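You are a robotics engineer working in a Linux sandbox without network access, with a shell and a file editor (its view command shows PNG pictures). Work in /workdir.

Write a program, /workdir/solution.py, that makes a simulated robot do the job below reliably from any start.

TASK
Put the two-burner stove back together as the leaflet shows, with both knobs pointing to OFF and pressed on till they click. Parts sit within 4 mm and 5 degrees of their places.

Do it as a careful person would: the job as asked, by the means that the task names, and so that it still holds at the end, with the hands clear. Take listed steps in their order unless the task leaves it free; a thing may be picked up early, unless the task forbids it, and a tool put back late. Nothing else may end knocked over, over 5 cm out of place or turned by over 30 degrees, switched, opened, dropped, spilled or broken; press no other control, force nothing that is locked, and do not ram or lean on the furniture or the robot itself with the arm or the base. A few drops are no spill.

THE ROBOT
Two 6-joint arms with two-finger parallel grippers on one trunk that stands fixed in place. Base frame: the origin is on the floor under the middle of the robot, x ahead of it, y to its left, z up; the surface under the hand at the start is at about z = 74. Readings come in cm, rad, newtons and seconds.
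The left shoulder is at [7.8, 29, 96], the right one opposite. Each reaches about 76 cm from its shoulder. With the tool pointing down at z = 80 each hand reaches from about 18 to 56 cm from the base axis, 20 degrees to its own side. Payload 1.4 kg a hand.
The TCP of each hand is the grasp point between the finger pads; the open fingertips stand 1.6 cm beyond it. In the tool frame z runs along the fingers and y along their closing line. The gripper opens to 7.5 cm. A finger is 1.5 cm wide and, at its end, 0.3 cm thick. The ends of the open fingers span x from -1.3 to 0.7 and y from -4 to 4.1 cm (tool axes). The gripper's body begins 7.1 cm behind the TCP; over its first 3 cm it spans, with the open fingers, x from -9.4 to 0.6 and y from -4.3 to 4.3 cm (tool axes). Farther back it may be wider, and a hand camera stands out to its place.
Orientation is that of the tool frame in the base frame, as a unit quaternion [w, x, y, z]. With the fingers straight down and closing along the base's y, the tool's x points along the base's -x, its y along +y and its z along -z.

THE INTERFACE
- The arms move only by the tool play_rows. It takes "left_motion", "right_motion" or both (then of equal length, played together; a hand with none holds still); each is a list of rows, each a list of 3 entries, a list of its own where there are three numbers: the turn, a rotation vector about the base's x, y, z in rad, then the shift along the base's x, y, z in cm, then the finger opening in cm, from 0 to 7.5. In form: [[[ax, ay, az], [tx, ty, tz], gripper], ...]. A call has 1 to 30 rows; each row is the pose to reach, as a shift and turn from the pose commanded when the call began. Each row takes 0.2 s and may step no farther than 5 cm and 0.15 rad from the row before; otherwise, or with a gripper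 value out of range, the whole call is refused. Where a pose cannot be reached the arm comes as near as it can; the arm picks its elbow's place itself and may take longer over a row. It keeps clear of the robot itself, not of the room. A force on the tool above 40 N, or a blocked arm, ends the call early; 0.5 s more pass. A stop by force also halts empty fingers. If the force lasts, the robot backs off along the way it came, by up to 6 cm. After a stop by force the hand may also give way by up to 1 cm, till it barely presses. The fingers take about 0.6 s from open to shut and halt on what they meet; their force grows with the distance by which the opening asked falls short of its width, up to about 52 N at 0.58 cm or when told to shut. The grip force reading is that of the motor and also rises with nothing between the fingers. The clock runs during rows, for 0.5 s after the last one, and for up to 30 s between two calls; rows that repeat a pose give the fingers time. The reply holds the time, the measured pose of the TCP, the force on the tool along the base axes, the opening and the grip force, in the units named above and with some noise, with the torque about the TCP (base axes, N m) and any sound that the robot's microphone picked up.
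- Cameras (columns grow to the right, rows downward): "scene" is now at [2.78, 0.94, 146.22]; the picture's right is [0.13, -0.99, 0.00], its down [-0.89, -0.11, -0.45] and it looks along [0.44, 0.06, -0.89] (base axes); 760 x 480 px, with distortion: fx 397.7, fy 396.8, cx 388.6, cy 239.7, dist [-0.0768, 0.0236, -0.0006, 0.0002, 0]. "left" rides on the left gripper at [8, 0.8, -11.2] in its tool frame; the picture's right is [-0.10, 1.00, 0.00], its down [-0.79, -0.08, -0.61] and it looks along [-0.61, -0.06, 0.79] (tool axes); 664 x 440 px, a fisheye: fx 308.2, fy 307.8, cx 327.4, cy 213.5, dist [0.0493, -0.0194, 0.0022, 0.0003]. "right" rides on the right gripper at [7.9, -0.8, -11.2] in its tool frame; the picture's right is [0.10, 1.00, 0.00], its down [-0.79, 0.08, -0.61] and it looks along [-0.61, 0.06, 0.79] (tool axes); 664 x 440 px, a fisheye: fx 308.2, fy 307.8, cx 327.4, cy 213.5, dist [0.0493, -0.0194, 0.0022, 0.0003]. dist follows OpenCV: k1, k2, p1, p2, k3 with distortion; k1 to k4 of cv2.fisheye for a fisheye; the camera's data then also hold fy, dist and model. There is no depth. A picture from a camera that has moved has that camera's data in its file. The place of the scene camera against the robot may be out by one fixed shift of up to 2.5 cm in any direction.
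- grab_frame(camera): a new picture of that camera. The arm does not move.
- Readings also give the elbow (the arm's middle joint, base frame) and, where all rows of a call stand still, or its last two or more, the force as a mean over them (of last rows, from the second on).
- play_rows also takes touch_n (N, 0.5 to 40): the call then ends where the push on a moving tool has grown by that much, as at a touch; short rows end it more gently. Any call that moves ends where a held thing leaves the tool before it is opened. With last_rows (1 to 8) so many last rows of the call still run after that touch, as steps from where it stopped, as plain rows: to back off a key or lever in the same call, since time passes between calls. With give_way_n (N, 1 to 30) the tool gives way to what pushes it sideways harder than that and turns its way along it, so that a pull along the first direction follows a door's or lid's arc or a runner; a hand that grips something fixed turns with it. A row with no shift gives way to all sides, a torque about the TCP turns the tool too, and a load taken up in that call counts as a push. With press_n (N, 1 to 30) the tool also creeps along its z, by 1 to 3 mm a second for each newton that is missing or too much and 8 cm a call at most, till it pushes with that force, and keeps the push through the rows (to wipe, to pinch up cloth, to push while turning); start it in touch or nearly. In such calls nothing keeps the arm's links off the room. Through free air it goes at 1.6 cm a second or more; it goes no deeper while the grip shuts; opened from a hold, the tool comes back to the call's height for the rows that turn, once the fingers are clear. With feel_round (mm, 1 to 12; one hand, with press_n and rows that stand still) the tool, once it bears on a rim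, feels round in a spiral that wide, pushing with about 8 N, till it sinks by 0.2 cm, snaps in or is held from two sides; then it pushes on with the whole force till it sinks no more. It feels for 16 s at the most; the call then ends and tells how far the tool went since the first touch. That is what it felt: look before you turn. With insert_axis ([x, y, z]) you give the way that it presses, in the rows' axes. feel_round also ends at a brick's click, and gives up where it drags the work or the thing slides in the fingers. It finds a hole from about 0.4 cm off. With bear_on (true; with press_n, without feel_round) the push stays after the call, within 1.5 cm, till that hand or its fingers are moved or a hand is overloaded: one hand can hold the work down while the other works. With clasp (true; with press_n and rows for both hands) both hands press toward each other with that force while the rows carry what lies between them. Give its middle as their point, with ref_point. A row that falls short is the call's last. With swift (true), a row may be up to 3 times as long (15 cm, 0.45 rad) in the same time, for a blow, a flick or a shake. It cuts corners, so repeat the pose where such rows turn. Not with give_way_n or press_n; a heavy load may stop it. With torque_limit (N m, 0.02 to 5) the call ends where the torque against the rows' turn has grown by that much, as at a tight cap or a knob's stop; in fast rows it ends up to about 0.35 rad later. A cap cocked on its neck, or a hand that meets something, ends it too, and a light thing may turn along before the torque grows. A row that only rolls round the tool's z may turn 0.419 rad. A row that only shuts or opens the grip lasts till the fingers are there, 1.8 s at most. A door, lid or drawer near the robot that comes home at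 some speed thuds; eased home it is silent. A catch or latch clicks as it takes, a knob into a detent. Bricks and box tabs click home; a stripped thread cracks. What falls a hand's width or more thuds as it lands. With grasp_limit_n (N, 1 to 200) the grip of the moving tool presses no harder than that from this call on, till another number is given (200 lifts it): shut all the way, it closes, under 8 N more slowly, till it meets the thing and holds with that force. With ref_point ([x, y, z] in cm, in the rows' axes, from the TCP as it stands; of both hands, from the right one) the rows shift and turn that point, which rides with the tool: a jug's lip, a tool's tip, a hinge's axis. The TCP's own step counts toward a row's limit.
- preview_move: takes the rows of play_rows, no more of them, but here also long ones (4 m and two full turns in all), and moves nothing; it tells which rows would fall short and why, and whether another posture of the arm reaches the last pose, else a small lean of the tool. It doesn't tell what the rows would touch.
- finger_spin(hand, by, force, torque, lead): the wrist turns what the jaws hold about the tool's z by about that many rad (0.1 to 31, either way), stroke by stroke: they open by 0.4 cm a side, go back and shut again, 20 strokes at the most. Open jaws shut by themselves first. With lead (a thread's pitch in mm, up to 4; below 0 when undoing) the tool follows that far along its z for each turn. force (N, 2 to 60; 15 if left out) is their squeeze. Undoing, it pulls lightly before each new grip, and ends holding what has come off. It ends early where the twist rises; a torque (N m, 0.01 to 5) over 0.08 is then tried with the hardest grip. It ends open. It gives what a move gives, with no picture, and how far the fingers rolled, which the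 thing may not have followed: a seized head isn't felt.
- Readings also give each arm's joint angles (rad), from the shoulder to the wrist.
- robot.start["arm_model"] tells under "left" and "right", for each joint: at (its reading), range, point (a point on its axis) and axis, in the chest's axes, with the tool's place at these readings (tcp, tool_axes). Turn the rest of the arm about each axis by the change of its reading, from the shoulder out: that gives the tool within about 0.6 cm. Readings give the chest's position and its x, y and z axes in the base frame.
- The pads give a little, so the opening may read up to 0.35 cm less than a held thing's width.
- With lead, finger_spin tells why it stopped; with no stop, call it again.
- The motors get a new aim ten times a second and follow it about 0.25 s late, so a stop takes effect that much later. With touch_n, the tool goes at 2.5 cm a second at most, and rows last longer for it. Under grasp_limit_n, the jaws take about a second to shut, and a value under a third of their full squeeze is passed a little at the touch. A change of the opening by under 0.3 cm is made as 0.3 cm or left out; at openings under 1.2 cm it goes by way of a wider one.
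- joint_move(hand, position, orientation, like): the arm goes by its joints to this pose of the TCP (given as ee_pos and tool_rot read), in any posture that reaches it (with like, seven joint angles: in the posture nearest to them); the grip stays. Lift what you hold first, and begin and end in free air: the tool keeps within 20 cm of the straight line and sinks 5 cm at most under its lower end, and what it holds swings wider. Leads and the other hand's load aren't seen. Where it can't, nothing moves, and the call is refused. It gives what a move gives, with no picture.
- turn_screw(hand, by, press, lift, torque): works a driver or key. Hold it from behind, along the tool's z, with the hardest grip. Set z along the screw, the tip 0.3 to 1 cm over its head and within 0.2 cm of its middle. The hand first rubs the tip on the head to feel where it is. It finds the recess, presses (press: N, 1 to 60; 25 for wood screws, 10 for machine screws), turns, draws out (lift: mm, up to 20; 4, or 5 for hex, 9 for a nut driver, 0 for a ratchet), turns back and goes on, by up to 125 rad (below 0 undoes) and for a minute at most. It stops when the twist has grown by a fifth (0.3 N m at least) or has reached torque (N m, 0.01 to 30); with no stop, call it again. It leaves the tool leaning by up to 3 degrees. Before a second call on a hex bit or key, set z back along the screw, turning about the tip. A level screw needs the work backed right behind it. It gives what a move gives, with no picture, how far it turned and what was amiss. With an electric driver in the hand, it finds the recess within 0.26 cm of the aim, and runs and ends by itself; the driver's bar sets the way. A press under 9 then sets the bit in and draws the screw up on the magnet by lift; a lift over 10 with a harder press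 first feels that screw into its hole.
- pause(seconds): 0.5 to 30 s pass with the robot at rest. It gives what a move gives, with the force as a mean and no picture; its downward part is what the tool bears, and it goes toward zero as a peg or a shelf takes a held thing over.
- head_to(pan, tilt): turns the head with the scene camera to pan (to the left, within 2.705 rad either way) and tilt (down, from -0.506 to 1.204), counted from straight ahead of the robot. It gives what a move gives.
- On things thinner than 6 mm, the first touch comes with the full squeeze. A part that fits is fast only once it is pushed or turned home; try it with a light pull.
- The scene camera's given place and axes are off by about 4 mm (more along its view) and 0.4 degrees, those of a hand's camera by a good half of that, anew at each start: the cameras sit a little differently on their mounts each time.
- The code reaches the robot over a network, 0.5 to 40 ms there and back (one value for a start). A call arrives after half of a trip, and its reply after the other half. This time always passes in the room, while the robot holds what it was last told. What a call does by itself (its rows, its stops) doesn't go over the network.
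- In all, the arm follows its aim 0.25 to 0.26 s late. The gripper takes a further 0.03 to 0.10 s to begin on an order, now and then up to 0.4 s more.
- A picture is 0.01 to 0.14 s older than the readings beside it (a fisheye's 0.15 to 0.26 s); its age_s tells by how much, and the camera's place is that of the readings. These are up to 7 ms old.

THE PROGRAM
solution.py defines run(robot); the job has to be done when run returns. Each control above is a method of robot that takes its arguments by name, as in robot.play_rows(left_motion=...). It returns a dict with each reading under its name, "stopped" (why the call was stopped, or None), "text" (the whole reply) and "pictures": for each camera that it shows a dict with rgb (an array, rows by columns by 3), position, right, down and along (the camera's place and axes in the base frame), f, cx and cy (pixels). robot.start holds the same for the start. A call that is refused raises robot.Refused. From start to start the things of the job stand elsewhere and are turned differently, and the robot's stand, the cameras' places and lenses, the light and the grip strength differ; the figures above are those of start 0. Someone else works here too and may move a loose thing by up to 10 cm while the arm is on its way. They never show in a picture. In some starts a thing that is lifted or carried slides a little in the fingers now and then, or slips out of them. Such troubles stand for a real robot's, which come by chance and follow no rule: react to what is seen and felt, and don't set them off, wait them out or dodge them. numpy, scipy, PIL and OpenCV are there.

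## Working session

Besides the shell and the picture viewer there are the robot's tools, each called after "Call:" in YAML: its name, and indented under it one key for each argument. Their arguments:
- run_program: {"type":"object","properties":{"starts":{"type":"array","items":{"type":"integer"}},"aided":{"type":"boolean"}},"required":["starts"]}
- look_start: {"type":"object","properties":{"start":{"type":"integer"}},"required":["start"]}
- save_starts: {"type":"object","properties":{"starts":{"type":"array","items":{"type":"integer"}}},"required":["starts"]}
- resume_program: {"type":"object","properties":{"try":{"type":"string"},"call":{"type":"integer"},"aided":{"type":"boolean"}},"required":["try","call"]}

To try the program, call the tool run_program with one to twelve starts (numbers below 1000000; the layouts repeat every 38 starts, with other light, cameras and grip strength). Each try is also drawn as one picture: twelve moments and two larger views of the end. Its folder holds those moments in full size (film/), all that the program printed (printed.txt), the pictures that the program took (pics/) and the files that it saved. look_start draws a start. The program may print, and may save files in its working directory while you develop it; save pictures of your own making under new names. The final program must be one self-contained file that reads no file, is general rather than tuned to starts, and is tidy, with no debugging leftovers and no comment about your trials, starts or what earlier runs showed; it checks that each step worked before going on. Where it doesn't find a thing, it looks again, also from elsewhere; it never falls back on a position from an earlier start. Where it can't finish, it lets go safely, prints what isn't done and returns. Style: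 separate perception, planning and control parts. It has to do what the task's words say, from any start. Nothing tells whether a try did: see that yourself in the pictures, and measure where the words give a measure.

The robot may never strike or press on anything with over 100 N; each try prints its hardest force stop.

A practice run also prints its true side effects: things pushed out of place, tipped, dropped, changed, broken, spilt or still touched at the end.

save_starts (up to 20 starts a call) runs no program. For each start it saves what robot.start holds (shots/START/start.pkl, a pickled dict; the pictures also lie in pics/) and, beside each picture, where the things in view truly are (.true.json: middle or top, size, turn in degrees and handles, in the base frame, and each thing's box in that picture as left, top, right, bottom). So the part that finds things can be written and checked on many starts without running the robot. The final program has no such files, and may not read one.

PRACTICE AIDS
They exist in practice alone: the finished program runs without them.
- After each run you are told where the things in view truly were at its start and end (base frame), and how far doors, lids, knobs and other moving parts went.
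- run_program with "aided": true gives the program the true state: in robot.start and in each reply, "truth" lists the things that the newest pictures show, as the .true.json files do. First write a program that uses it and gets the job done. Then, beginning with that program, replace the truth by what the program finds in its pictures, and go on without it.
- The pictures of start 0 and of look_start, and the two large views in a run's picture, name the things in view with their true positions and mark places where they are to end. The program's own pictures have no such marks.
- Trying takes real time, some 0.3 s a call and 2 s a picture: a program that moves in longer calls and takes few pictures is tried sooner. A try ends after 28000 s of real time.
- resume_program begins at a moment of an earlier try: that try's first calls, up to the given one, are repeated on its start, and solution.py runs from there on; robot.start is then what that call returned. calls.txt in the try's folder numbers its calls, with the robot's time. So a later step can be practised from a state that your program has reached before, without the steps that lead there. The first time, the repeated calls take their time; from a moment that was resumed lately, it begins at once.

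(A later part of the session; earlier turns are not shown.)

```bash
cd /workdir/dev; cat src/3_arm.py src/5_control.py
```

```text
# ======================================================================================
# Planning: the arm
# ======================================================================================

SHOULDER_OFFSET, UPPER_ARM, FOREARM, ELBOW_BEND, WRIST, HAND, HAND_OFFSET = 2.0, 26.4, 25.22, 0.2406, 7.4, 16.65, 4.35
LEAST_BEND = 0.32           # a straighter elbow adds hardly any reach and upsets the force reading
JOINT_LOW = np.array([-2.583, -1.536, ELBOW_BEND + LEAST_BEND, -1.536, 0.035, -2.059])
JOINT_HIGH = np.array([2.583, 2.059, 3.054, 1.536, 3.107, 2.059])


def arm_base(hand):
    return np.array([6.0, 30.0 * SIDE[hand], 96.0])


def bearing(hand, point):
    offset = point[:2] - arm_base(hand)[:2]
    return np.arctan2(offset[1], offset[0])


def tool_rotation(yaw, tilt=0.0, roll=0.0):
    """Fingers down, then tilted forward about their closing line, then yawed; roll is about the fingers."""
    return turn(UP * yaw) @ turn(-ACROSS * tilt) @ np.diag([-1.0, 1, -1]) @ turn(UP * roll)


def solve_arm(hand, tool):
    """The joint angles for a tool pose, and each joint's axis and a point on it."""
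    x, z = tool[:3, 0], tool[:3, 2]
    wrist = tool[:3, 3] - HAND * z - HAND_OFFSET * x
    swing = bearing(hand, wrist)
    out, normal = np.array([np.cos(swing), np.sin(swing), 0]), np.array([-np.sin(swing), np.cos(swing), 0])
    pitch = np.arctan2(z @ out, z[2]) % (2 * np.pi)
    link = out * np.sin(pitch) + UP * np.cos(pitch)
    shoulder, forearm_end = arm_base(hand) + SHOULDER_OFFSET * out, wrist - WRIST * link
    span = forearm_end - shoulder
    bend = np.arccos(np.clip((span @ span - UPPER_ARM ** 2 - FOREARM ** 2) / (2 * UPPER_ARM * FOREARM), -1, 1))
    lift = np.arctan2(span @ out, span[2]) - np.arctan2(FOREARM * np.sin(bend), UPPER_ARM + FOREARM * np.cos(bend))
    elbow, hinge = shoulder + UPPER_ARM * (out * np.sin(lift) + UP * np.cos(lift)), np.cross(normal, link)
    angles = np.array([swing, lift, bend + ELBOW_BEND, pitch - lift - bend - ELBOW_BEND,
                       np.pi / 2 + np.arcsin(np.clip(z @ normal, -1, 1)),
                       np.arctan2(x @ np.cross(z, hinge), x @ hinge)])
    return (angles, np.array([UP, normal, normal, normal, -hinge, z]),
            np.array([arm_base(hand), shoulder, elbow, forearm_end, wrist, wrist]))


def joint_margin(hand, tool):
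    """How far the joint nearest to its limit is from it; not above 0 where the pose is out of reach."""
    angles = solve_arm(hand, tool)[0]
    return min((angles - JOINT_LOW).min(), (JOINT_HIGH - angles).min())


def within_reach(hand, tool):
    """A pose moved toward or away from the arm's base as little as keeps the joints off their limits."""
    swing = bearing(hand, tool[:3, 3])
    outward = np.array([np.cos(swing), np.sin(swing), 0])
    options = (pose(outward * sign * distance) @ tool for distance in np.arange(0, 15, 0.4) for sign in (-1, 1))
    return next((option for option in options if joint_margin(hand, option) > 0.08), tool)


def weight_torques(axes, points, tool):
    """Roughly what the arm's own weight puts on each joint, in N m."""
    loads = [(points[2], 1.2, 2), (points[3], 1.0, 3), (points[4], 0.4, 5), (carried(tool, -10 * UP), 0.9, 6)]
    return sum(0.0981 * mass * (axes * np.cross(UP, place - points)).sum(1) * (np.arange(6) < joints)
               for place, mass, joints in loads)


class Calibration:
    """Relates the pose that an arm reads to the pose where its tool truly is, by a Kalman filter.

    The unknowns are six joint offsets, how far each joint gives under load, a turn and a shift of
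    the tool on the wrist, the same against the room, and the same near the newest sighting only.
    """
    PRIOR = np.r_[np.array([0.55, 0.2, 0.3, 2.5, 1.7, 2.6]) * DEG, np.array([0.01, 0.01, 0.03, 0.07, 0.14, 0.01]) * DEG,
                  np.repeat([0.15 * DEG, 0.15, 0.5 * DEG, 1.1, 0.2 * DEG, 0.12], 3)]
    USUAL_GIVE = np.array([0, 0.05, 0, 0.5, 0.41, 0]) * DEG
    USUAL_TORQUES = np.array([0, 9.65, 4.97, -0.38, 0, 0])

    def __init__(self, hand):
        self.hand, self.sighted_at = hand, np.eye(4)
        self.errors, self.covariance = np.r_[np.zeros(6), self.USUAL_GIVE, np.zeros(18)], np.diag(self.PRIOR ** 2)

    def influence(self, reading):
        _, axes, points = solve_arm(self.hand, reading)
        joints = np.c_[axes, np.cross(axes, reading[:3, 3] - points)].T
        return np.c_[joints, joints * (weight_torques(axes, points, reading) - self.USUAL_TORQUES),
                     np.kron(np.eye(2), reading[:3, :3]), np.eye(6), np.eye(6)]

    def lasting(self, reading):
        """For each unknown, the share of it that still holds at this reading."""
        step = gap(self.sighted_at, reading)
        return np.r_[np.ones(24), np.full(6, 0.96 * np.exp(-(norm(step[:3]) / 0.7) ** 2 - (norm(step[3:]) / 22) ** 2))]

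    @property
    def base(self):
        """The robot's base frame in the room."""
        return pose(self.errors[21:24])

    def error_at(self, reading):
        return self.influence(reading) @ (self.lasting(reading) * self.errors)

    def covariance_at(self, reading):
        lasting = self.lasting(reading)
        return np.outer(lasting, lasting) * self.covariance + np.diag((1 - lasting ** 2) * self.PRIOR ** 2)

    def true_pose(self, reading):
        return nudged(reading, self.error_at(reading))

    def doubt(self, reading):
        """The covariance of true_pose."""
        influence = self.influence(reading)
        return influence @ self.covariance_at(reading) @ influence.T

    def reading_for(self, true):
        reading = true
        for _ in range(3):
            reading = nudged(true, -self.error_at(reading))
        return reading

    def learn(self, reading, true, doubt_left):
        """Take in a pose that was fitted to a picture, beginning with true_pose and its doubt."""
        covariance, doubt = self.covariance_at(reading), self.doubt(reading)
        gain = covariance @ self.influence(reading).T @ inv(doubt)
        self.errors = self.lasting(reading) * self.errors + gain @ (gap(reading, true) - self.error_at(reading))
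        self.covariance, self.sighted_at = covariance - gain @ (doubt - doubt_left) @ gain.T, reading


# ======================================================================================
# Control
# ======================================================================================

class Setback(Exception):
    """A step went wrong in a way that another attempt may mend."""


class Link:
    """Calls the robot and keeps its newest readings."""

    def __init__(self, robot):
        self.robot, self.readings, self.sounds = robot, robot.start, []

    def call(self, name, **arguments):
        try:
            reply = getattr(self.robot, name)(**arguments)
        except self.robot.Refused as refusal:
            raise Setback(refusal) from refusal
        if "left_ee_pos" in reply:
            self.readings = reply
        if reply.get("heard"):
            self.sounds.append(str(reply["heard"]))
        return reply

    @property
    def clicked(self):
        return any(word in sound for sound in self.sounds for word in ("snap", "click"))

    def view(self, camera):
        return View(self.call("grab_frame", camera=camera)["pictures"][camera])


class Arm:
    """Moves one tool to poses in the room and takes pictures with its camera."""
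    ROW_SHIFT, ROW_TURN, ROWS = 3.0, 0.13, 30
    MOST_SAG = np.repeat([5 * DEG, 2.0], 3)

    def __init__(self, link, hand):
        self.link, self.hand = link, hand
        self.calibration = Calibration(hand)
        self.mount_error = np.eye(4)
        self.aim, self.opening = self.reading, min(self.width, 7.5)
        self.sag = np.zeros(6)      # how far from its aim the tool comes to rest

    @property
    def reading(self):
        w, x, y, z = self.link.readings[self.hand + "_tool_rot"]
        return pose(self.link.readings[self.hand + "_ee_pos"], Rotation.from_quat([x, y, z, w]).as_matrix())

    @property
    def tool(self):
        return self.calibration.true_pose(self.reading)

    @property
    def doubt(self):
        return self.calibration.doubt(self.reading)

    @property
    def width(self):
        return self.link.readings[self.hand + "_gripper_width"]

    def play(self, aims, pace=1.0, **options):
        """Lead the aim through poses as the arm reads them. Returns whether a touch ended the move."""
        rows, last = [], self.aim
        for aim in aims:
            step = gap(last, aim)
            count = int(max(norm(step[:3]) / self.ROW_TURN, norm(step[3:]) / self.ROW_SHIFT) / pace) + 1
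            rows += [nudged(last, step * (index + 1) / count) for index in range(count)]
            last = aim
        for first in range(0, len(rows), self.ROWS):
            batch = rows[first:first + self.ROWS]
            motion = [[step[:3].tolist(), step[3:].tolist(), float(self.opening)]
                      for step in (gap(self.aim, row) for row in batch)]
            reply = self.link.call("play_rows", **{self.hand + "_motion": motion}, **options)
            stop = reply["stopped"] or "out of reach" * ("out of reach" in reply["text"])
            self.aim = self.reading if stop else batch[-1]
            if stop and "by as much as was asked" in stop:
                return True
            if stop:
                raise Setback(stop)
        return False

    def follow(self, tools, **options):
        return self.play([nudged(self.calibration.reading_for(tool), -self.sag) for tool in tools], **options)

    def settle(self, tool, run_up=1.8 * UP, tolerance=0.08):
        """Come slowly to a pose along one line, and again, till the sag on that line is allowed for."""
        for share in (0.9, 0.6, 0.5, 0.5, 0.4):
            self.follow([pose(run_up * rest) @ tool for rest in (1, 1, 0.75, 0.5, 0.25, 0)])
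            miss = gap(tool, self.tool)
            self.sag = np.clip(self.sag + share * miss, -self.MOST_SAG, self.MOST_SAG)
            if norm(miss[3:5]) < tolerance and abs(miss[5]) < 0.25 and norm(miss[:3]) < 1 * DEG:
                return

    def lift(self, height, **options):
        self.play([within_reach(self.hand, raised(self.aim, height * share)) for share in (0.33, 0.66, 1)], **options)

    def press(self, force):
        self.play([self.aim] * 10, press_n=force, insert_axis=[0, 0, -1])

    def grip(self, opening, **options):
        self.opening = float(np.clip(opening, 0, 7.5))
        self.play([self.aim], **options)

    def come_to_rest(self):
        for _ in range(5):
            before = self.reading
            self.link.call("pause", seconds=0.5)
            if norm(gap(before, self.reading)[3:]) < 0.15:
                return

    def look(self, calibrate_mount=False):
        """A picture from the hand, placed in the room as well as the calibration allows."""
        self.come_to_rest()                         # the picture is older than the readings
        view, fingers = self.link.view(self.hand), Fingers(self.width)
        view.camera = inv(self.reading) @ view.camera
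        if calibrate_mount:
            sighting = fit(view, alone(fingers), np.eye(4), spread(0.15, 0.15, 0.2, 0.2), pivot=view.eye)
            if sighting.score > 0.7:
                self.mount_error = inv(sighting.pose)
        view.camera = self.mount_error @ view.camera
        for hull in fingers.hulls():
            view.leave_out(hull)
        view.camera = self.tool @ view.camera
        return view

    def correct(self, view, correction, doubt_left):
        """Take in that the newest view, and the tool with it, truly lies elsewhere."""
        self.calibration.learn(self.reading, correction @ self.tool, doubt_left)
        view.camera = correction @ view.camera
```

```bash
cd /workdir/dev; cat src/4_plan.py
```

```text
# ======================================================================================
# Planning: grasps, routes and paths
# ======================================================================================

TILTS = np.array([0, 8, 15, 21, 27, 32, 36, 40, 44, 48, 52, -12, -24]) * DEG
LOOK_HEIGHT = 6.0
DETOUR = 4.0                # the cost of one more leg in a route


@dataclass(eq=False)
class Grasp:
    tool: np.ndarray            # the tool's pose in the part's frame
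    width: float                # between the pads while they hold
    opening: float              # on the way in and out
    way_out: np.ndarray         # a shift, in the part's frame, that takes the open fingers clear
    cost: float
    play: tuple                 # how far the part may turn (degrees) and shift in the fingers, in the tool's axes
    exact: bool = True          # whether the part can be seated from this grasp
    shove: float = 0.0          # how far the fingers push the part ahead on their way in

    def doubt(self, tool):
        axes = np.kron(np.eye(2), tool[:3, :3]) * np.multiply(self.play, [DEG] * 3 + [1] * 3)
        return axes @ axes.T

    @property
    def entry(self):
        """The tool's pose as the fingers begin to shut, in the frame of the part as it lay."""
        return pose(AHEAD * self.shove) @ self.tool

    @property
    def clear(self):
        return pose(self.way_out) @ self.tool

    @property
    def lift(self):
        """How far the lower finger raises the part as it shuts."""
        return self.tool[:3, 1] * np.sign(np.round(self.tool[2, 1], 3)) * (self.opening - self.width) / 2

    def holds(self, width):
        return -min(0.6, self.width / 2) < width - self.width < 0.6


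def pinch(shape, point, tip_height, yaw, width, opening, tilt):
    """From above: the pads meet at a point, with the fingers' lowest corner at tip_height."""
    rotation = tool_rotation(yaw, tilt)
    depth = (point[2] - tip_height - Fingers.NEAR * abs(np.sin(tilt))) / np.cos(tilt)
    return Grasp(pose(point - rotation[:, 2] * (Fingers.TIP - depth), rotation), width, opening,
                 UP * (shape.height - tip_height + 0.9), (tilt / (25 * DEG)) ** 2 + (tilt < 0),
                 (2, 5, 2, 0.3, 0.15, 0.3), tilt < 38 * DEG)


def aslant(lower_tip, slant, roll, opening):
    """The tool's pose with one finger over the other, both slanting toward the part's middle."""
    rotation, upward = tool_rotation(0, slant, roll), np.array([np.cos(slant), 0, np.sin(slant)])
    return pose(lower_tip + upward * opening / 2 - rotation[:, 2] * Fingers.TIP, rotation)


def rim_pinch(roll):
    """One finger under a drip pan's rim and the other over it."""
    tool = aslant((-6.15, 0, 0.35), 56 * DEG, roll, 1.5)
    return Grasp(tool, 0.4, 1.5, -2.6 * tool[:3, 2], 0, (5, 3, 3, 0.25, 0.2, 0.25))


def wall_pinch(shape, roll, slant, shove):
    """One finger under a socket's band and the other in its recess; this reaches farthest."""
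    width = (shape.radius - shape.recess_radius) * np.cos(slant) + (shape.height - shape.band_bottom) * np.sin(slant)
    lower_tip = (0.35 * np.tan(slant) - 0.2 - shape.radius, 0, shape.band_bottom - 0.35)
    way_out = np.array([-2.0, 0, (2.0 + shove) / np.tan(slant + 9 * DEG)])
    return Grasp(aslant(lower_tip, slant, roll, width + 0.8), width, width + 0.8, way_out,
                 7 * slant + 1.5 * shove, (8, 4, 4, 0.3, 0.25, 0.3), False, shove)


def touches_for(shape):
    """Ways to set the fingertips on top of a small round part, to slide it."""
    top = shape.recess_floor if isinstance(shape, Socket) else shape.height
    return [pinch(shape, (Fingers.NEAR, 0, top), top, 0, 1.3, 1.3, tilt) for tilt in TILTS[:5]]


def grasps_for(shape):
    rolls = (np.pi / 2, -np.pi / 2)
    if shape is PAN:
        return [rim_pinch(roll) for roll in rolls]
    if shape is SUPPORT:
        ways = [((-4.1, 0, 4.75), 3.9, 0, 0.45, 2.5)]
    elif shape is KNOB:
        ways = [((0, 0, 1.6), 0.95, yaw, 1.06, 2.8) for yaw in (0, np.pi)]
    else:
        middle = (shape.band_bottom + shape.height) / 2 - 0.1
        ways = [((0, 0, middle), shape.band_bottom - 0.2, 0, 2 * shape.radius, min(2 * shape.radius + 1.6, 7.5))]
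    grasps = [pinch(shape, *way, tilt) for way, tilt in product(ways, TILTS)]
    if isinstance(shape, Socket):
        grasps += [wall_pinch(shape, *way) for way in product(rolls, (45 * DEG, 54 * DEG), (0, 0.8, 1.5, 2.2))]
    return grasps


@cache
def gripper_points(opening, least_opening):
    """Points round the gripper, the wrist, the camera and the room that the fingers sweep, in the tool's frame."""
    depth, thickness = np.array(Fingers.THICKNESS + ((-7.0, 2.45),))[::-1].T
    points = [(x, sign * y, z)
              for z in (*np.arange(Fingers.TIP, -1.1, -0.45), -1.7, -2.4, -3.1, -3.8, -5.4, -7.0)
              for x in np.linspace(Fingers.NEAR, Fingers.FAR - Fingers.FLARE * (Fingers.TIP - z), 3)
              for y in np.linspace(least_opening / 2, opening / 2 + np.interp(z, depth, thickness), 3) for sign in (1, -1)]
    points += product(np.linspace(-9.4, 0.6, 5), np.linspace(-4.3, 4.3, 5), (-7.1, -10.1))
    points += [point for z in (-13, -16.5, -20) for point in circle(z, 4, centre=(-HAND_OFFSET, 0), step=3)[:, :3]]
    points += [(x, y, z) for y in (-2.4, 0, 2.4)
               for x, z in ((10.1, -11.5), (9.2, -10.3), (8.3, -9.1), (5.9, -10.9), (7.7, -13.3), (3.5, -13.5))]
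    return np.array(points)


def underside_points(shape):
    reach = shape.radius * (1.42 if shape is SUPPORT else 1)
    return np.vstack([circle(0, reach * share, step=2)[:, :3] for share in (1, 0.6, 0.2)])


def clearance(points, obstacles):
    """About the least distance from points to any obstacle; negative if one lies inside."""
    least, middle = np.inf, points.mean(0)
    for shape, frame in obstacles:
        if norm((frame[:3, 3] - middle)[:2]) < 1.5 * shape.radius + 22:
            local = carried(inv(frame), points)
            least = min(least, min(solid.distance(local).min() for solid in shape.solids))
    return least


def yaw_choices(shape, frame):
    """The poses that a part may be taken to have because it looks the same in each."""
    step = shape.period or 15 * DEG
    return [frame @ upright((0, 0, 0), yaw) for yaw in np.arange(0, 2 * np.pi - 0.01, step)]


@dataclass
class Leg:
    """One move: a hand takes the part as it lies at source and brings it to target."""
    hand: str
    grasp: Grasp
    source: np.ndarray
    target: np.ndarray
    cost: float
    final: bool = False         # whether target is the part's seat
    sliding: bool = False       # whether the part is slid, not carried


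class Planner:
    def __init__(self, world, calibrations):
        self.world, self.calibrations = world, calibrations
        self.shunned = []       # (hand, tool pose) where something went wrong

    def obstacles(self, hand, without=None):
        return (self.world.things(without) + self.world.fixtures
                + [(TRUNK, self.calibrations[hand].base), (WALL, pose(self.world.stove[:3, 3]))])

    def shun(self, leg):
        self.shunned += [(leg.hand, frame @ leg.grasp.tool) for frame in (leg.source, leg.target)]

    def reach_cost(self, hand, tool, margin=0.14):
        """Rises as the arm nears a joint's limit or twists its wrist; infinite out of reach."""
        angles = solve_arm(hand, self.calibrations[hand].reading_for(tool))[0]
        room = np.minimum(angles - JOINT_LOW, JOINT_HIGH - angles)
        if room.min() < margin:
            return np.inf
        return 0.25 * angles[5] ** 2 + ((np.maximum(0.5 - room, 0) / 0.3) ** 2).sum()

    def crowding_cost(self, hand, part, grasp, frame, tool):
        """Rises as the gripper nears other things while it is at a part; infinite if it meets one."""
        points, trunk = gripper_points(grasp.opening, grasp.width), self.calibrations[hand].base
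        placed, obstacles = carried(tool, points), self.obstacles(hand, part)
        beneath = [shape not in (STOVE, PAN, TRAY) and apart(place, frame) < 1 for shape, place in obstacles]
        heights = placed[:, 2] - min(self.world.floor_at(frame[:3, 3]), frame[2, 3])
        room = min(clearance(placed, [thing for thing, below in zip(obstacles, beneath) if not below]),
                   heights[points[:, 2] < -7].min() - 0.3)
        part_and_eye = carried(inv(trunk), [frame[:3, 3], carried(tool, (8, 0, -11.2)) + 5 * UP])
        if (room < 0.1 or heights.min() < -0.1 or clearance(placed, compress(obstacles, beneath)) < 0
                or TRUNK.solids[0].hides(part_and_eye[:1], part_and_eye[1], 1.5)[0]):
            return np.inf
        return (max(1.0 - room, 0) / 0.5) ** 2

    def best_stance(self, hand, part, grasp, frame, taking):
        """The cheapest way to hold a part that stands at frame with this grasp, as (cost, part's pose)."""
        grip, best = grasp.entry if taking else grasp.tool, (np.inf, None)
        options = [(self.reach_cost(hand, choice @ grip), choice) for choice in yaw_choices(part.shape, frame)]
        for cost, choice in sorted(options, key=lambda option: option[0]):
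            if cost >= best[0]:
                break
            tool = choice @ grip
            cost += self.crowding_cost(hand, part, grasp, frame, tool)
            cost += min(self.reach_cost(hand, raised(tool, 3)) / 4, 3)
            cost += sum(2.0 for other, before in self.shunned
                        if other == hand and norm(gap(before, tool) / np.repeat([0.3, 3], 3)) < 1)
            best = min(best, (cost, choice), key=lambda option: option[0])
        return best

    def best_leg(self, part, grasps, source, target, final, stances):
        def stance(hand, grasp, frame, taking):
            key = hand, grasp, frame.tobytes(), taking
            if key not in stances:
                stances[key] = self.best_stance(hand, part, grasp, frame, taking)
            return stances[key]
        best = Leg(None, None, None, None, np.inf, final)
        for hand, grasp in product(SIDE, grasps):
            if grasp.cost < best.cost and (grasp.exact or not final):
                taking, start = stance(hand, grasp, source, True)
                if grasp.cost + taking < best.cost:
                    setting, end = stance(hand, grasp, target, False)
                    if grasp.cost + taking + setting < best.cost:
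                        best = Leg(hand, grasp, start, end, grasp.cost + taking + setting, final)
        return best

    def resting_places(self, part):
        """Free places on the stove's top where a part can be set down and taken anew."""
        spots = [(-2, 0), (4, 0), (-9, 12), (-9, -12), (-9, 18), (-9, -18)]
        places = [self.world.stove @ upright((x, y, 0), yaw) for x, y in spots
                  for yaw in (np.arange(4) * np.pi / 2 if part.shape is KNOB else [0])]
        return [place for place in places
                if clearance(carried(raised(place, 0.5), underside_points(part.shape)), self.world.things(part)) > 0.4]

    def best_route(self, part, source):
        """The cheapest way to carry a part from source to its seat, as (cost, first leg)."""
        grasps, stances, goal = grasps_for(part.shape), {}, self.world.stove @ self.world.place_for(part)
        best = self.best_leg(part, grasps, source, goal, True, stances)
        total = best.cost
        for place in self.resting_places(part) if total > DETOUR else []:
            first = self.best_leg(part, grasps, source, place, False, stances)
            if first.cost + DETOUR < total:
                cost = first.cost + DETOUR + self.best_leg(part, grasps, place, goal, True, stances).cost
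                if cost < total:
                    best, total = first, cost
        return total, best

    def best_slide(self, part):
        """The cheapest way to slide a hemmed-in part toward where there is most room."""
        shifts = [pose(turn(UP * heading) @ (3 * AHEAD)) for heading in np.arange(0, 360, 20) * DEG]
        rim = carried(part.pose, circle(0.5, part.shape.radius)[:, :3])
        shift = max(shifts, key=lambda shift: clearance(carried(shift, rim), self.obstacles(part.side, part)))
        best = Leg(None, None, None, None, np.inf)
        for hand, touch in product(SIDE, touches_for(part.shape)):
            cost, source = self.best_stance(hand, part, touch, part.pose, True)
            if cost < best.cost:
                end = shift @ source @ touch.tool
                cost += touch.cost + self.reach_cost(hand, end) + self.crowding_cost(hand, part, touch, shift @ source, end)
                best = min(best, Leg(hand, touch, source, shift @ source, cost, sliding=True), key=lambda leg: leg.cost)
        return best

    def next_leg(self, part):
        """The first move of the cheapest route to the part's seat, or None if there is no route."""
        total, best = self.best_route(part, part.pose)
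        if total > DETOUR and isinstance(part.shape, (Socket, Cap)):
            slide = self.best_slide(part)
            if slide.cost + DETOUR < total and slide.cost + DETOUR + self.best_route(part, slide.target)[0] < total:
                return slide
        return best if total < np.inf else None

    def path(self, hand, start, end, points):
        """Poses, as the arm reads them, from start to end and as low as is safe; None if there are none."""
        obstacles, calibration = self.obstacles(hand), self.calibrations[hand]
        start, end = calibration.reading_for(start), calibration.reading_for(end)
        for height in np.arange(min(start[2, 3], end[2, 3]), 105, 1.5):
            up, across, down = arch(hand, start, end, height)
            if all(clearance(carried(calibration.true_pose(tool), points), obstacles) > 1.5 for tool in across):
                return up + across + down
        return None


def arch(hand, start, end, height):
    """Poses up from start to a height, across, and down to end, all within reach."""
    first, last = (raised(tool, max(height - tool[2, 3], 0)) for tool in (start, end))
    up = [raised(start, rise) for rise in np.arange(2, height - start[2, 3] - 0.5, 2)]
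    down = [raised(end, rise) for rise in np.arange(0, height - end[2, 3] - 0.5, 2)[::-1]]
    return [[within_reach(hand, tool) for tool in stretch] for stretch in (up, sweep(hand, first, last), down or [end])]


def sweep(hand, start, end):
    """Poses from start to end along an arc round the arm's base."""
    def coordinates(tool):
        swing, offset = bearing(hand, tool[:3, 3]), tool[:3, 3] - arm_base(hand)
        upended = tool[:3, :3] @ tool_rotation(0).T
        yaw = yaw_of(upended)
        return np.r_[swing, norm(offset[:2]), offset[2], wrapped(yaw - swing), turn_of(turn(-UP * yaw) @ upended)]
    first, last = coordinates(start), coordinates(end)
    count = int(max(norm(gap(start, end)[3:]) / 2.5, np.abs(last - first)[3:].max() / 0.15)) + 2
    return [pose(arm_base(hand) + (radius * np.cos(swing), radius * np.sin(swing), height),
                 turn(UP * (swing + yaw)) @ turn(lean) @ tool_rotation(0))
            for swing, radius, height, yaw, *lean in np.linspace(first, last, count)]
```

```bash
cd /workdir/dev; cat src/6_task.py; ls; cat build.sh
```

```text
# ======================================================================================
# The task
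# ======================================================================================

TRIAL_OFFSETS = np.array([(0, 0), (0, 0), (0, 0), (0.2, 0), (-0.2, 0), (0, 0.2), (0, -0.2)])
ATTEMPTS = 12


class Unfinished(Exception):
    """The job can't be taken any further."""


@dataclass
class Load:
    part: Part
    grasp: Grasp
    held: np.ndarray            # the part's pose in the tool's frame
    origin: np.ndarray          # where it was taken from


def facing_like(shape, frame, wanted):
    """A part's pose, turned about its own axis as near to a wanted yaw as its symmetry allows."""
    miss = wrapped(yaw_of(wanted) - yaw_of(frame))
    return frame @ upright((0, 0, 0), miss - (wrapped(miss, shape.period) if shape.period else 0))


class Job:
    def __init__(self, robot):
        self.link = Link(robot)
        self.arms = {hand: Arm(self.link, hand) for hand in SIDE}
        self.world = self.planner = self.working = self.load = None

    def run(self):
        for arm in self.arms.values():
            self.park(arm)
        self.map_table()
        for hand in SIDE:
            self.calibrate(self.take_turn(hand))
        for part in self.world.parts:
            self.install(part)
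        for part in self.doubtful_parts():
            part.seated = False
            self.install(part)

    # ---- getting about

    def park(self, arm):
        """Lift a hand and swing it aside, out of the other's way and the scene camera's view."""
        spot = np.array([14, 50 * SIDE[arm.hand], 99])
        end = pose(spot, tool_rotation(bearing(arm.hand, spot)))
        for height in (95, 99, 103):
            with suppress(Setback):
                arm.play(sum(arch(arm.hand, arm.reading, end, height), []))
                return
        raise Unfinished(f"the {arm.hand} arm is blocked")

    def take_turn(self, hand):
        if self.working not in (None, hand):
            self.park(self.arms[self.working])
        self.working = hand
        return self.arms.get(hand)

    def travel(self, arm, end):
        points, load = gripper_points(arm.opening, arm.opening), self.load
        if load is not None:
            points = np.vstack([points, carried(load.held, underside_points(load.part.shape))])
        aims = self.planner.path(arm.hand, arm.tool, end, points)
        if aims is None:
            raise Setback("no clear way for the hand")
        arm.play(aims, pace=1.0 if load is None else 0.7)

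    # ---- looking from above

    def scene_view(self, pan):
        self.take_turn(None)
        self.link.call("head_to", pan=pan, tilt=1.0)
        return self.link.view("scene")

    def map_table(self):
        for pan in (0.0, 0.25, -0.25):
            view = self.scene_view(pan)
            stove = find_stove_from_above(view)
            if stove.score > 0.5:
                break
        else:
            raise Unfinished("the stove isn't in sight")
        world = self.world = World(levelled(stove.pose))
        view.camera = world.stove @ inv(stove.pose) @ view.camera
        world.fixtures = [(TRAY, frame) for frame in find_trays(view, world.stove)] + [(LEAFLET, find_leaflet(view, world.stove))]
        survey(view, world, world.parts)
        self.planner = Planner(world, {hand: arm.calibration for hand, arm in self.arms.items()})

    def placed_scene_view(self, pan):
        """A scene picture whose camera is placed by the stove, unless the stove itself has moved."""
        view, world = self.scene_view(pan), self.world
        stove = fit(view, world.assembly(), world.stove, spread(0.4, 0.4, 0.5, 0.5))
        note("scene", pan, stove.score, gap(world.stove, stove.pose) * KK)
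        if stove.score > 0.4:
            view.camera = world.stove @ inv(stove.pose) @ view.camera
        elif (stove := find_stove_from_above(view)).score > 0.45:
            world.move_stove(upright(np.r_[stove.pose[:2, 3], world.stove[2, 3]], yaw_of(stove.pose)))
        return view

    def look_over_table(self, pan=0.0):
        view = self.placed_scene_view(pan)
        survey(view, self.world, [part for part in self.world.parts if not part.seated and not part.home])

    def doubtful_parts(self):
        """Those uppermost parts that the scene camera doesn't show in their places."""
        view, world = self.placed_scene_view(0.0), self.world
        covered = [part.base for part in world.parts]
        return [part for part in world.parts if part not in covered and not shows_in_place(view, world, part)]

    # ---- looking from a hand

    def calibrate(self, arm):
        """Look at the stove from several postures to learn where the hand truly is."""
        sign, world, sightings = SIDE[arm.hand], self.world, 0
        for x, y, height, yaw, tilt in ((-8, 12, 14, -15, 0), (-5, 6, 11, -10, 20), (-6, 16, 11, -75, 0), (-8, 6, 11, 25, 0)):
            spot = carried(world.stove, (x, sign * y, height))
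            tools = [pose(spot + back * (arm_base(arm.hand) - spot) * (1, 1, 0), tool_rotation(sign * yaw * DEG, tilt * DEG))
                     for back in (0, 0.1, 0.2, 0.3)]
            with suppress(Setback):
                self.travel(arm, min(tools, key=lambda tool: round(min(self.planner.reach_cost(arm.hand, tool), 99) / 2)))
            view = arm.look(calibrate_mount=not sightings)
            stove = fit(view, alone(STOVE), world.stove, arm.doubt, pivot=arm.tool[:3, 3], reaches=(3, 2),
                        start=find_stove_from_hand(view, world.stove).pose)
            note("calibrate", arm.hand, stove.score, gap(arm.tool, world.stove @ inv(stove.pose) @ arm.tool) * KK)
            if stove.score > 0.55:
                arm.correct(view, world.stove @ inv(stove.pose), stove.covariance)
                sightings += 1
        if sightings < 2:
            raise Unfinished(f"the {arm.hand} hand's camera doesn't find the stove")

    def register(self, arm, view, part, place):
        """Correct the arm and its view by the stove, its pans and what a part, now at place, is to rest on."""
        world = self.world
        marks = [other for other in world.parts if other is part.base or other.shape is PAN and other.seated]
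        landmarks = alone(STOVE) + [(other.shape, inv(world.stove) @ other.pose) for other in marks]
        blockers = [(other.shape, other.pose) for other in world.parts
                    if other.pose is not None and other not in (part, *marks)] + [(part.shape, place)]
        stove = fit_from_around(view, landmarks, world.stove, arm.doubt, blockers, arm.tool[:3, 3], enough=0.6, sizes=(2,))
        note("  stove", gap(arm.tool, world.stove @ inv(stove.pose) @ arm.tool) * KK, stove.score, stove.seen)
        if stove.score > 0.45:
            arm.correct(view, world.stove @ inv(stove.pose), stove.covariance)
        return stove.score > 0.45

    def watch_load(self, arm, over_stove=True):
        """Measure how the held part sits in the fingers. Returns whether the stove was recognised."""
        view, tool, load = arm.look(), arm.tool, self.load
        if not load.grasp.holds(arm.width):
            raise Setback("it has slipped in the fingers")
        seen = follow_part(view, load.part.shape, tool @ load.held, load.grasp.doubt(tool), pivot=tool[:3, 3])
        if seen is not None:
            load.held = inv(tool) @ seen
        return over_stove and self.register(arm, view, load.part, tool @ load.held)

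    def locate(self, part, hint):
        """Look for a part till it shows: near a hint with a hand, from above, then everywhere with the hands."""
        spots = [carried(self.world.stove, (x, y, 0)) for x, y in ((22, -38), (-3, -42), (0, 0), (-3, 42), (22, 38))]
        looks = [partial(self.look_over_table, pan) for pan in (0.0, 0.5, -0.5)]
        looks += [partial(self.look_from_hand, part, spot, yaw) for yaw in (0.0, 0.6, -0.6) for spot in spots]
        if hint is not None:
            looks.insert(0, partial(self.look_from_hand, part, hint, 0.0))
        for look in looks:
            with suppress(Setback):
                look()
            if part.pose is not None:
                return
        raise Unfinished(f"the {part.name} isn't in sight")

    def look_from_hand(self, part, spot, yaw):
        arm = self.take_turn("left" if spot[1] > 0 else "right")
        spot, heading = np.r_[spot[:2], self.world.floor_at(spot)], bearing(arm.hand, spot) + yaw
        arm.opening = 7.5
        self.travel(arm, within_reach(arm.hand, pose(spot + turn(UP * heading) @ (-9, 0, 15), tool_rotation(heading, 20 * DEG))))
        part.pose = find_part(arm.look(), self.world, part, spot, 20)

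    # ---- one part

    def install(self, part):
        hint = None
        for _ in range(ATTEMPTS):
            if part.pose is None:
                self.locate(part, hint)
            leg = self.planner.next_leg(part)
            if leg is None:
                note("no route for", part.name, part.pose[:3, 3])
                hint, part.pose = part.pose[:3, 3], None
                continue
            note("==", part.name, leg.hand, "final" if leg.final else "slide" if leg.sliding else "rest", "cost", leg.cost, "tilt", np.arccos(-leg.grasp.tool[2, 2]) / DEG, "w", leg.grasp.width, leg.grasp.shove, "yaws", yaw_of(leg.source) / DEG, yaw_of(leg.target) / DEG)
            arm = self.take_turn(leg.hand)
            try:
                if self.approach(arm, part, leg):
                    self.move(arm, part, leg)
                hint = leg.target[:3, 3]
            except Setback as reason:
                note("SETBACK", str(reason)[:80], arm.width)
                self.planner.shun(leg)
                hint = self.recover(arm)
                self.look_over_table()
            if part.seated:
                return
        raise Unfinished(f"the {part.name} can't be brought to its place")

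    def approach(self, arm, part, leg):
        """Bring the open fingers up to a part. Returns False if the leg doesn't suit what shows there."""
        shape, grasp, world = part.shape, leg.grasp, self.world
        arm.opening = grasp.opening
        self.travel(arm, raised(leg.source @ grasp.clear, 4))
        view = arm.look()
        if part.home and self.register(arm, view, part, part.pose) and self.accept(view, part):
            return False
        seen = find_part(view, world, part, part.pose[:3, 3])
        if self.as_planned(part, seen, leg):
            arm.settle(part.pose @ grasp.clear, self.run_up(part, grasp), 0.3)
            view = arm.look()
            seen = follow_part(view, shape, part.pose, spread(2, 5, 0.3, 0.3), world.things(without=part))
            return self.as_planned(part, find_part(view, world, part, part.pose[:3, 3]) if seen is None else seen, leg)
        return False

    def as_planned(self, part, seen, leg):
        """Note where a part was seen. Returns whether the leg can still take it from there."""
        if seen is None:
            self.world.misses.append((part.shape, part.pose))
            part.pose, part.home = None, False
            raise Setback("it isn't where it was")
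        part.pose = facing_like(part.shape, as_it_lies(seen), leg.source)
        step = gap(leg.source, part.pose)
        note("  seen", step * KK)
        stances = part.pose @ leg.grasp.entry, pose(self.run_up(part, leg.grasp)) @ part.pose @ leg.grasp.clear
        return (norm(step[3:5]) < 1.0 and abs(step[5]) < 1.5 and norm(step[:2]) < 7 * DEG and abs(step[2]) < 15 * DEG
                and all(self.planner.reach_cost(leg.hand, tool, margin=0.02) < np.inf for tool in stances))

    @staticmethod
    def run_up(part, grasp):
        return part.pose[:3, :3] @ grasp.way_out * 0.5

    def move(self, arm, part, leg):
        arm.settle(part.pose @ leg.grasp.clear, self.run_up(part, leg.grasp), 0.15)
        arm.follow([part.pose @ leg.grasp.entry], pace=0.16, touch_n=12)
        note("  at it", gap(part.pose @ leg.grasp.entry, arm.tool) * KK)
        part.home = False
        if leg.sliding:
            self.slide(arm, part, pose((leg.target - leg.source)[:3, 3]))
        else:
            self.pick(arm, part, leg.grasp)
            self.put(arm, leg.target, leg.final)

    @staticmethod
    def slide(arm, part, shift):
        """Draw a part along with the fingertips pressed lightly on its top."""
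        part.pose = shift @ part.pose
        arm.play([arm.aim] * 10 + [shift @ arm.aim], pace=0.1, press_n=4, insert_axis=[0, 0, -1])
        arm.lift(3, pace=0.4)

    def pick(self, arm, part, grasp):
        origin = part.pose
        arm.grip(0)
        note("  grip", "width", arm.width, grasp.width)
        if not grasp.holds(arm.width):
            raise Setback("the fingers have missed it")
        self.load, part.pose = Load(part, grasp, inv(grasp.tool) @ pose(grasp.lift), origin @ pose(AHEAD * grasp.shove)), None
        arm.lift(3)
        self.watch_load(arm, over_stove=False)
        note("  in hand", gap(origin, origin @ grasp.tool @ self.load.held) * KK)

    def put(self, arm, goal, final):
        """Carry the held part to a place on the stove, let go of it and look at it."""
        part = self.load.part
        hover = (part.plunge if final else 0.3) + 0.55
        self.travel(arm, raised(goal @ inv(self.load.held), hover + LOOK_HEIGHT))
        recognised = self.watch_load(arm)
        if final:
            part.home = self.seat(arm, goal, hover, recognised)
        else:
            self.set_down(arm, goal)
        self.release(arm, goal)
        view = arm.look()
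        self.register(arm, view, part, goal)
        if not self.accept(view, part):
            part.pose = find_part(view, self.world, part, goal[:3, 3])

    def accept(self, view, part):
        """Take a part as seated if it went home and the picture agrees."""
        seen = see_seated(view, self.world, part) if part.home else None
        if seen is not None:
            part.pose, part.seated = seen, True
        return part.seated

    def line_up(self, arm, goal):
        """Bring the held part to a pose, by sight. Returns whether the stove was recognised."""
        recognised = False
        for _ in range(3):
            arm.settle(goal @ inv(self.load.held))
            recognised |= self.watch_load(arm)
            miss = gap(arm.tool @ self.load.held, goal)
            note("  servo", miss * KK)
            if norm(miss[3:5]) < 0.13 and abs(miss[5]) < 0.4 and norm(miss[:3]) < 2.5 * DEG:
                break
        return recognised

    def seat(self, arm, goal, hover, recognised):
        """Lower the held part into its seat. Returns whether it went home."""
        load, drift = self.load, np.zeros(2)
        for trial in TRIAL_OFFSETS:
            offset = trial - drift
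            if not (self.line_up(arm, pose(np.r_[offset, hover]) @ goal) or recognised):
                raise Setback("the stove isn't where it was")
            self.link.sounds.clear()
            arm.follow([pose(np.r_[offset, -0.15]) @ goal @ inv(load.held)], pace=0.16, touch_n=12)
            self.watch_load(arm)
            miss = gap(goal, arm.tool @ load.held)
            note("  down", miss * KK, self.link.readings[arm.hand + "_contact_force"])
            if miss[5] < 0.5 * load.part.plunge:
                return load.part.shape is not KNOB or self.press_on(arm)
            drift = np.clip(drift + 0.6 * (miss[3:5] - trial), -0.4, 0.4)
            arm.lift(hover + 0.5, pace=0.3)
        raise Setback("it doesn't go down")

    def press_on(self, arm):
        """Push a knob down its stem and ease off again. Returns whether it clicked."""
        for force in (20, 26, 30):
            if not self.link.clicked:
                arm.press(force)
        arm.press(4)
        return self.link.clicked

    def set_down(self, arm, place):
        """Stand the held part on a level surface."""
        arm.settle(raised(place, 1.0) @ inv(self.load.held), tolerance=0.3)
        arm.follow([raised(place, -0.3) @ inv(self.load.held)], pace=0.16, touch_n=12)

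    def release(self, arm, place):
        load, self.load = self.load, None
        load.part.pose = place
        if load.grasp.lift[2] > 0:
            arm.follow([raised(arm.tool, load.grasp.lift[2])])
        arm.grip(min(load.grasp.opening, arm.width + 1.4))
        arm.play([within_reach(arm.hand, pose(place[:3, :3] @ load.grasp.way_out) @ arm.aim)], pace=0.4)
        arm.lift(3, pace=0.4)

    def recover(self, arm):
        """After a setback: put back what is still held, and draw away. Returns where a lost part may lie."""
        load, lost_at = self.load, None
        if load is not None and arm.width > load.grasp.width / 2:
            with suppress(Setback):
                arm.lift(2, pace=0.4)
                self.travel(arm, raised(load.origin, 3) @ inv(load.held))
                self.set_down(arm, load.origin)
                self.release(arm, load.origin)
        if self.load is not None:
            lost_at, self.load = (arm.tool @ load.held)[:3, 3], None
            if arm.width > load.grasp.width / 2:
                with suppress(Setback):
                    arm.play([raised(arm.aim, self.world.floor_at(lost_at) - lost_at[2])], pace=0.16, touch_n=12)
        with suppress(Setback):
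            arm.grip(max(arm.opening, arm.width + 1.4))
            arm.play([within_reach(arm.hand, arm.aim @ pose(-2 * UP))], pace=0.4)
        with suppress(Setback):
            arm.lift(3)
        return lost_at


def run(robot):
    job = Job(robot)
    try:
        job.run()
    except (Unfinished, Setback) as reason:
        parts = parts_in_order() if job.world is None else job.world.parts
        print(f"Stopped: {reason}. Not in place:", ", ".join(part.name for part in parts if not part.seated))
    with suppress(Unfinished):
        job.take_turn(None)
PG.pkl
PG2.pkl
ba.py
base.py
build.sh
cam.py
cases.py
data.py
ed.py
exp1.py
exp2.py
exp3.py
exp4.py
fingerba.py
fit.py
kin.py
mont.py
n.sh
partba.py
parts.py
r.sh
replay.py
runlog.py
s.sh
sol.py
src
src_v1
src_v2
src_v3
src_v4
surv.py
tab.py
tail.py
truthworld.py
#!/bin/bash
# build.sh [extra dev files] : sources + dev tail (+ extras) -> solution.py and dev/sol.py
cd /workdir/dev; cat src/[0-9]_*.py tail.py > sol.py; cat sol.py "$@" > ../solution.py; python -c "import sys; sys.path.insert(0,'/workdir'); import solution"
```

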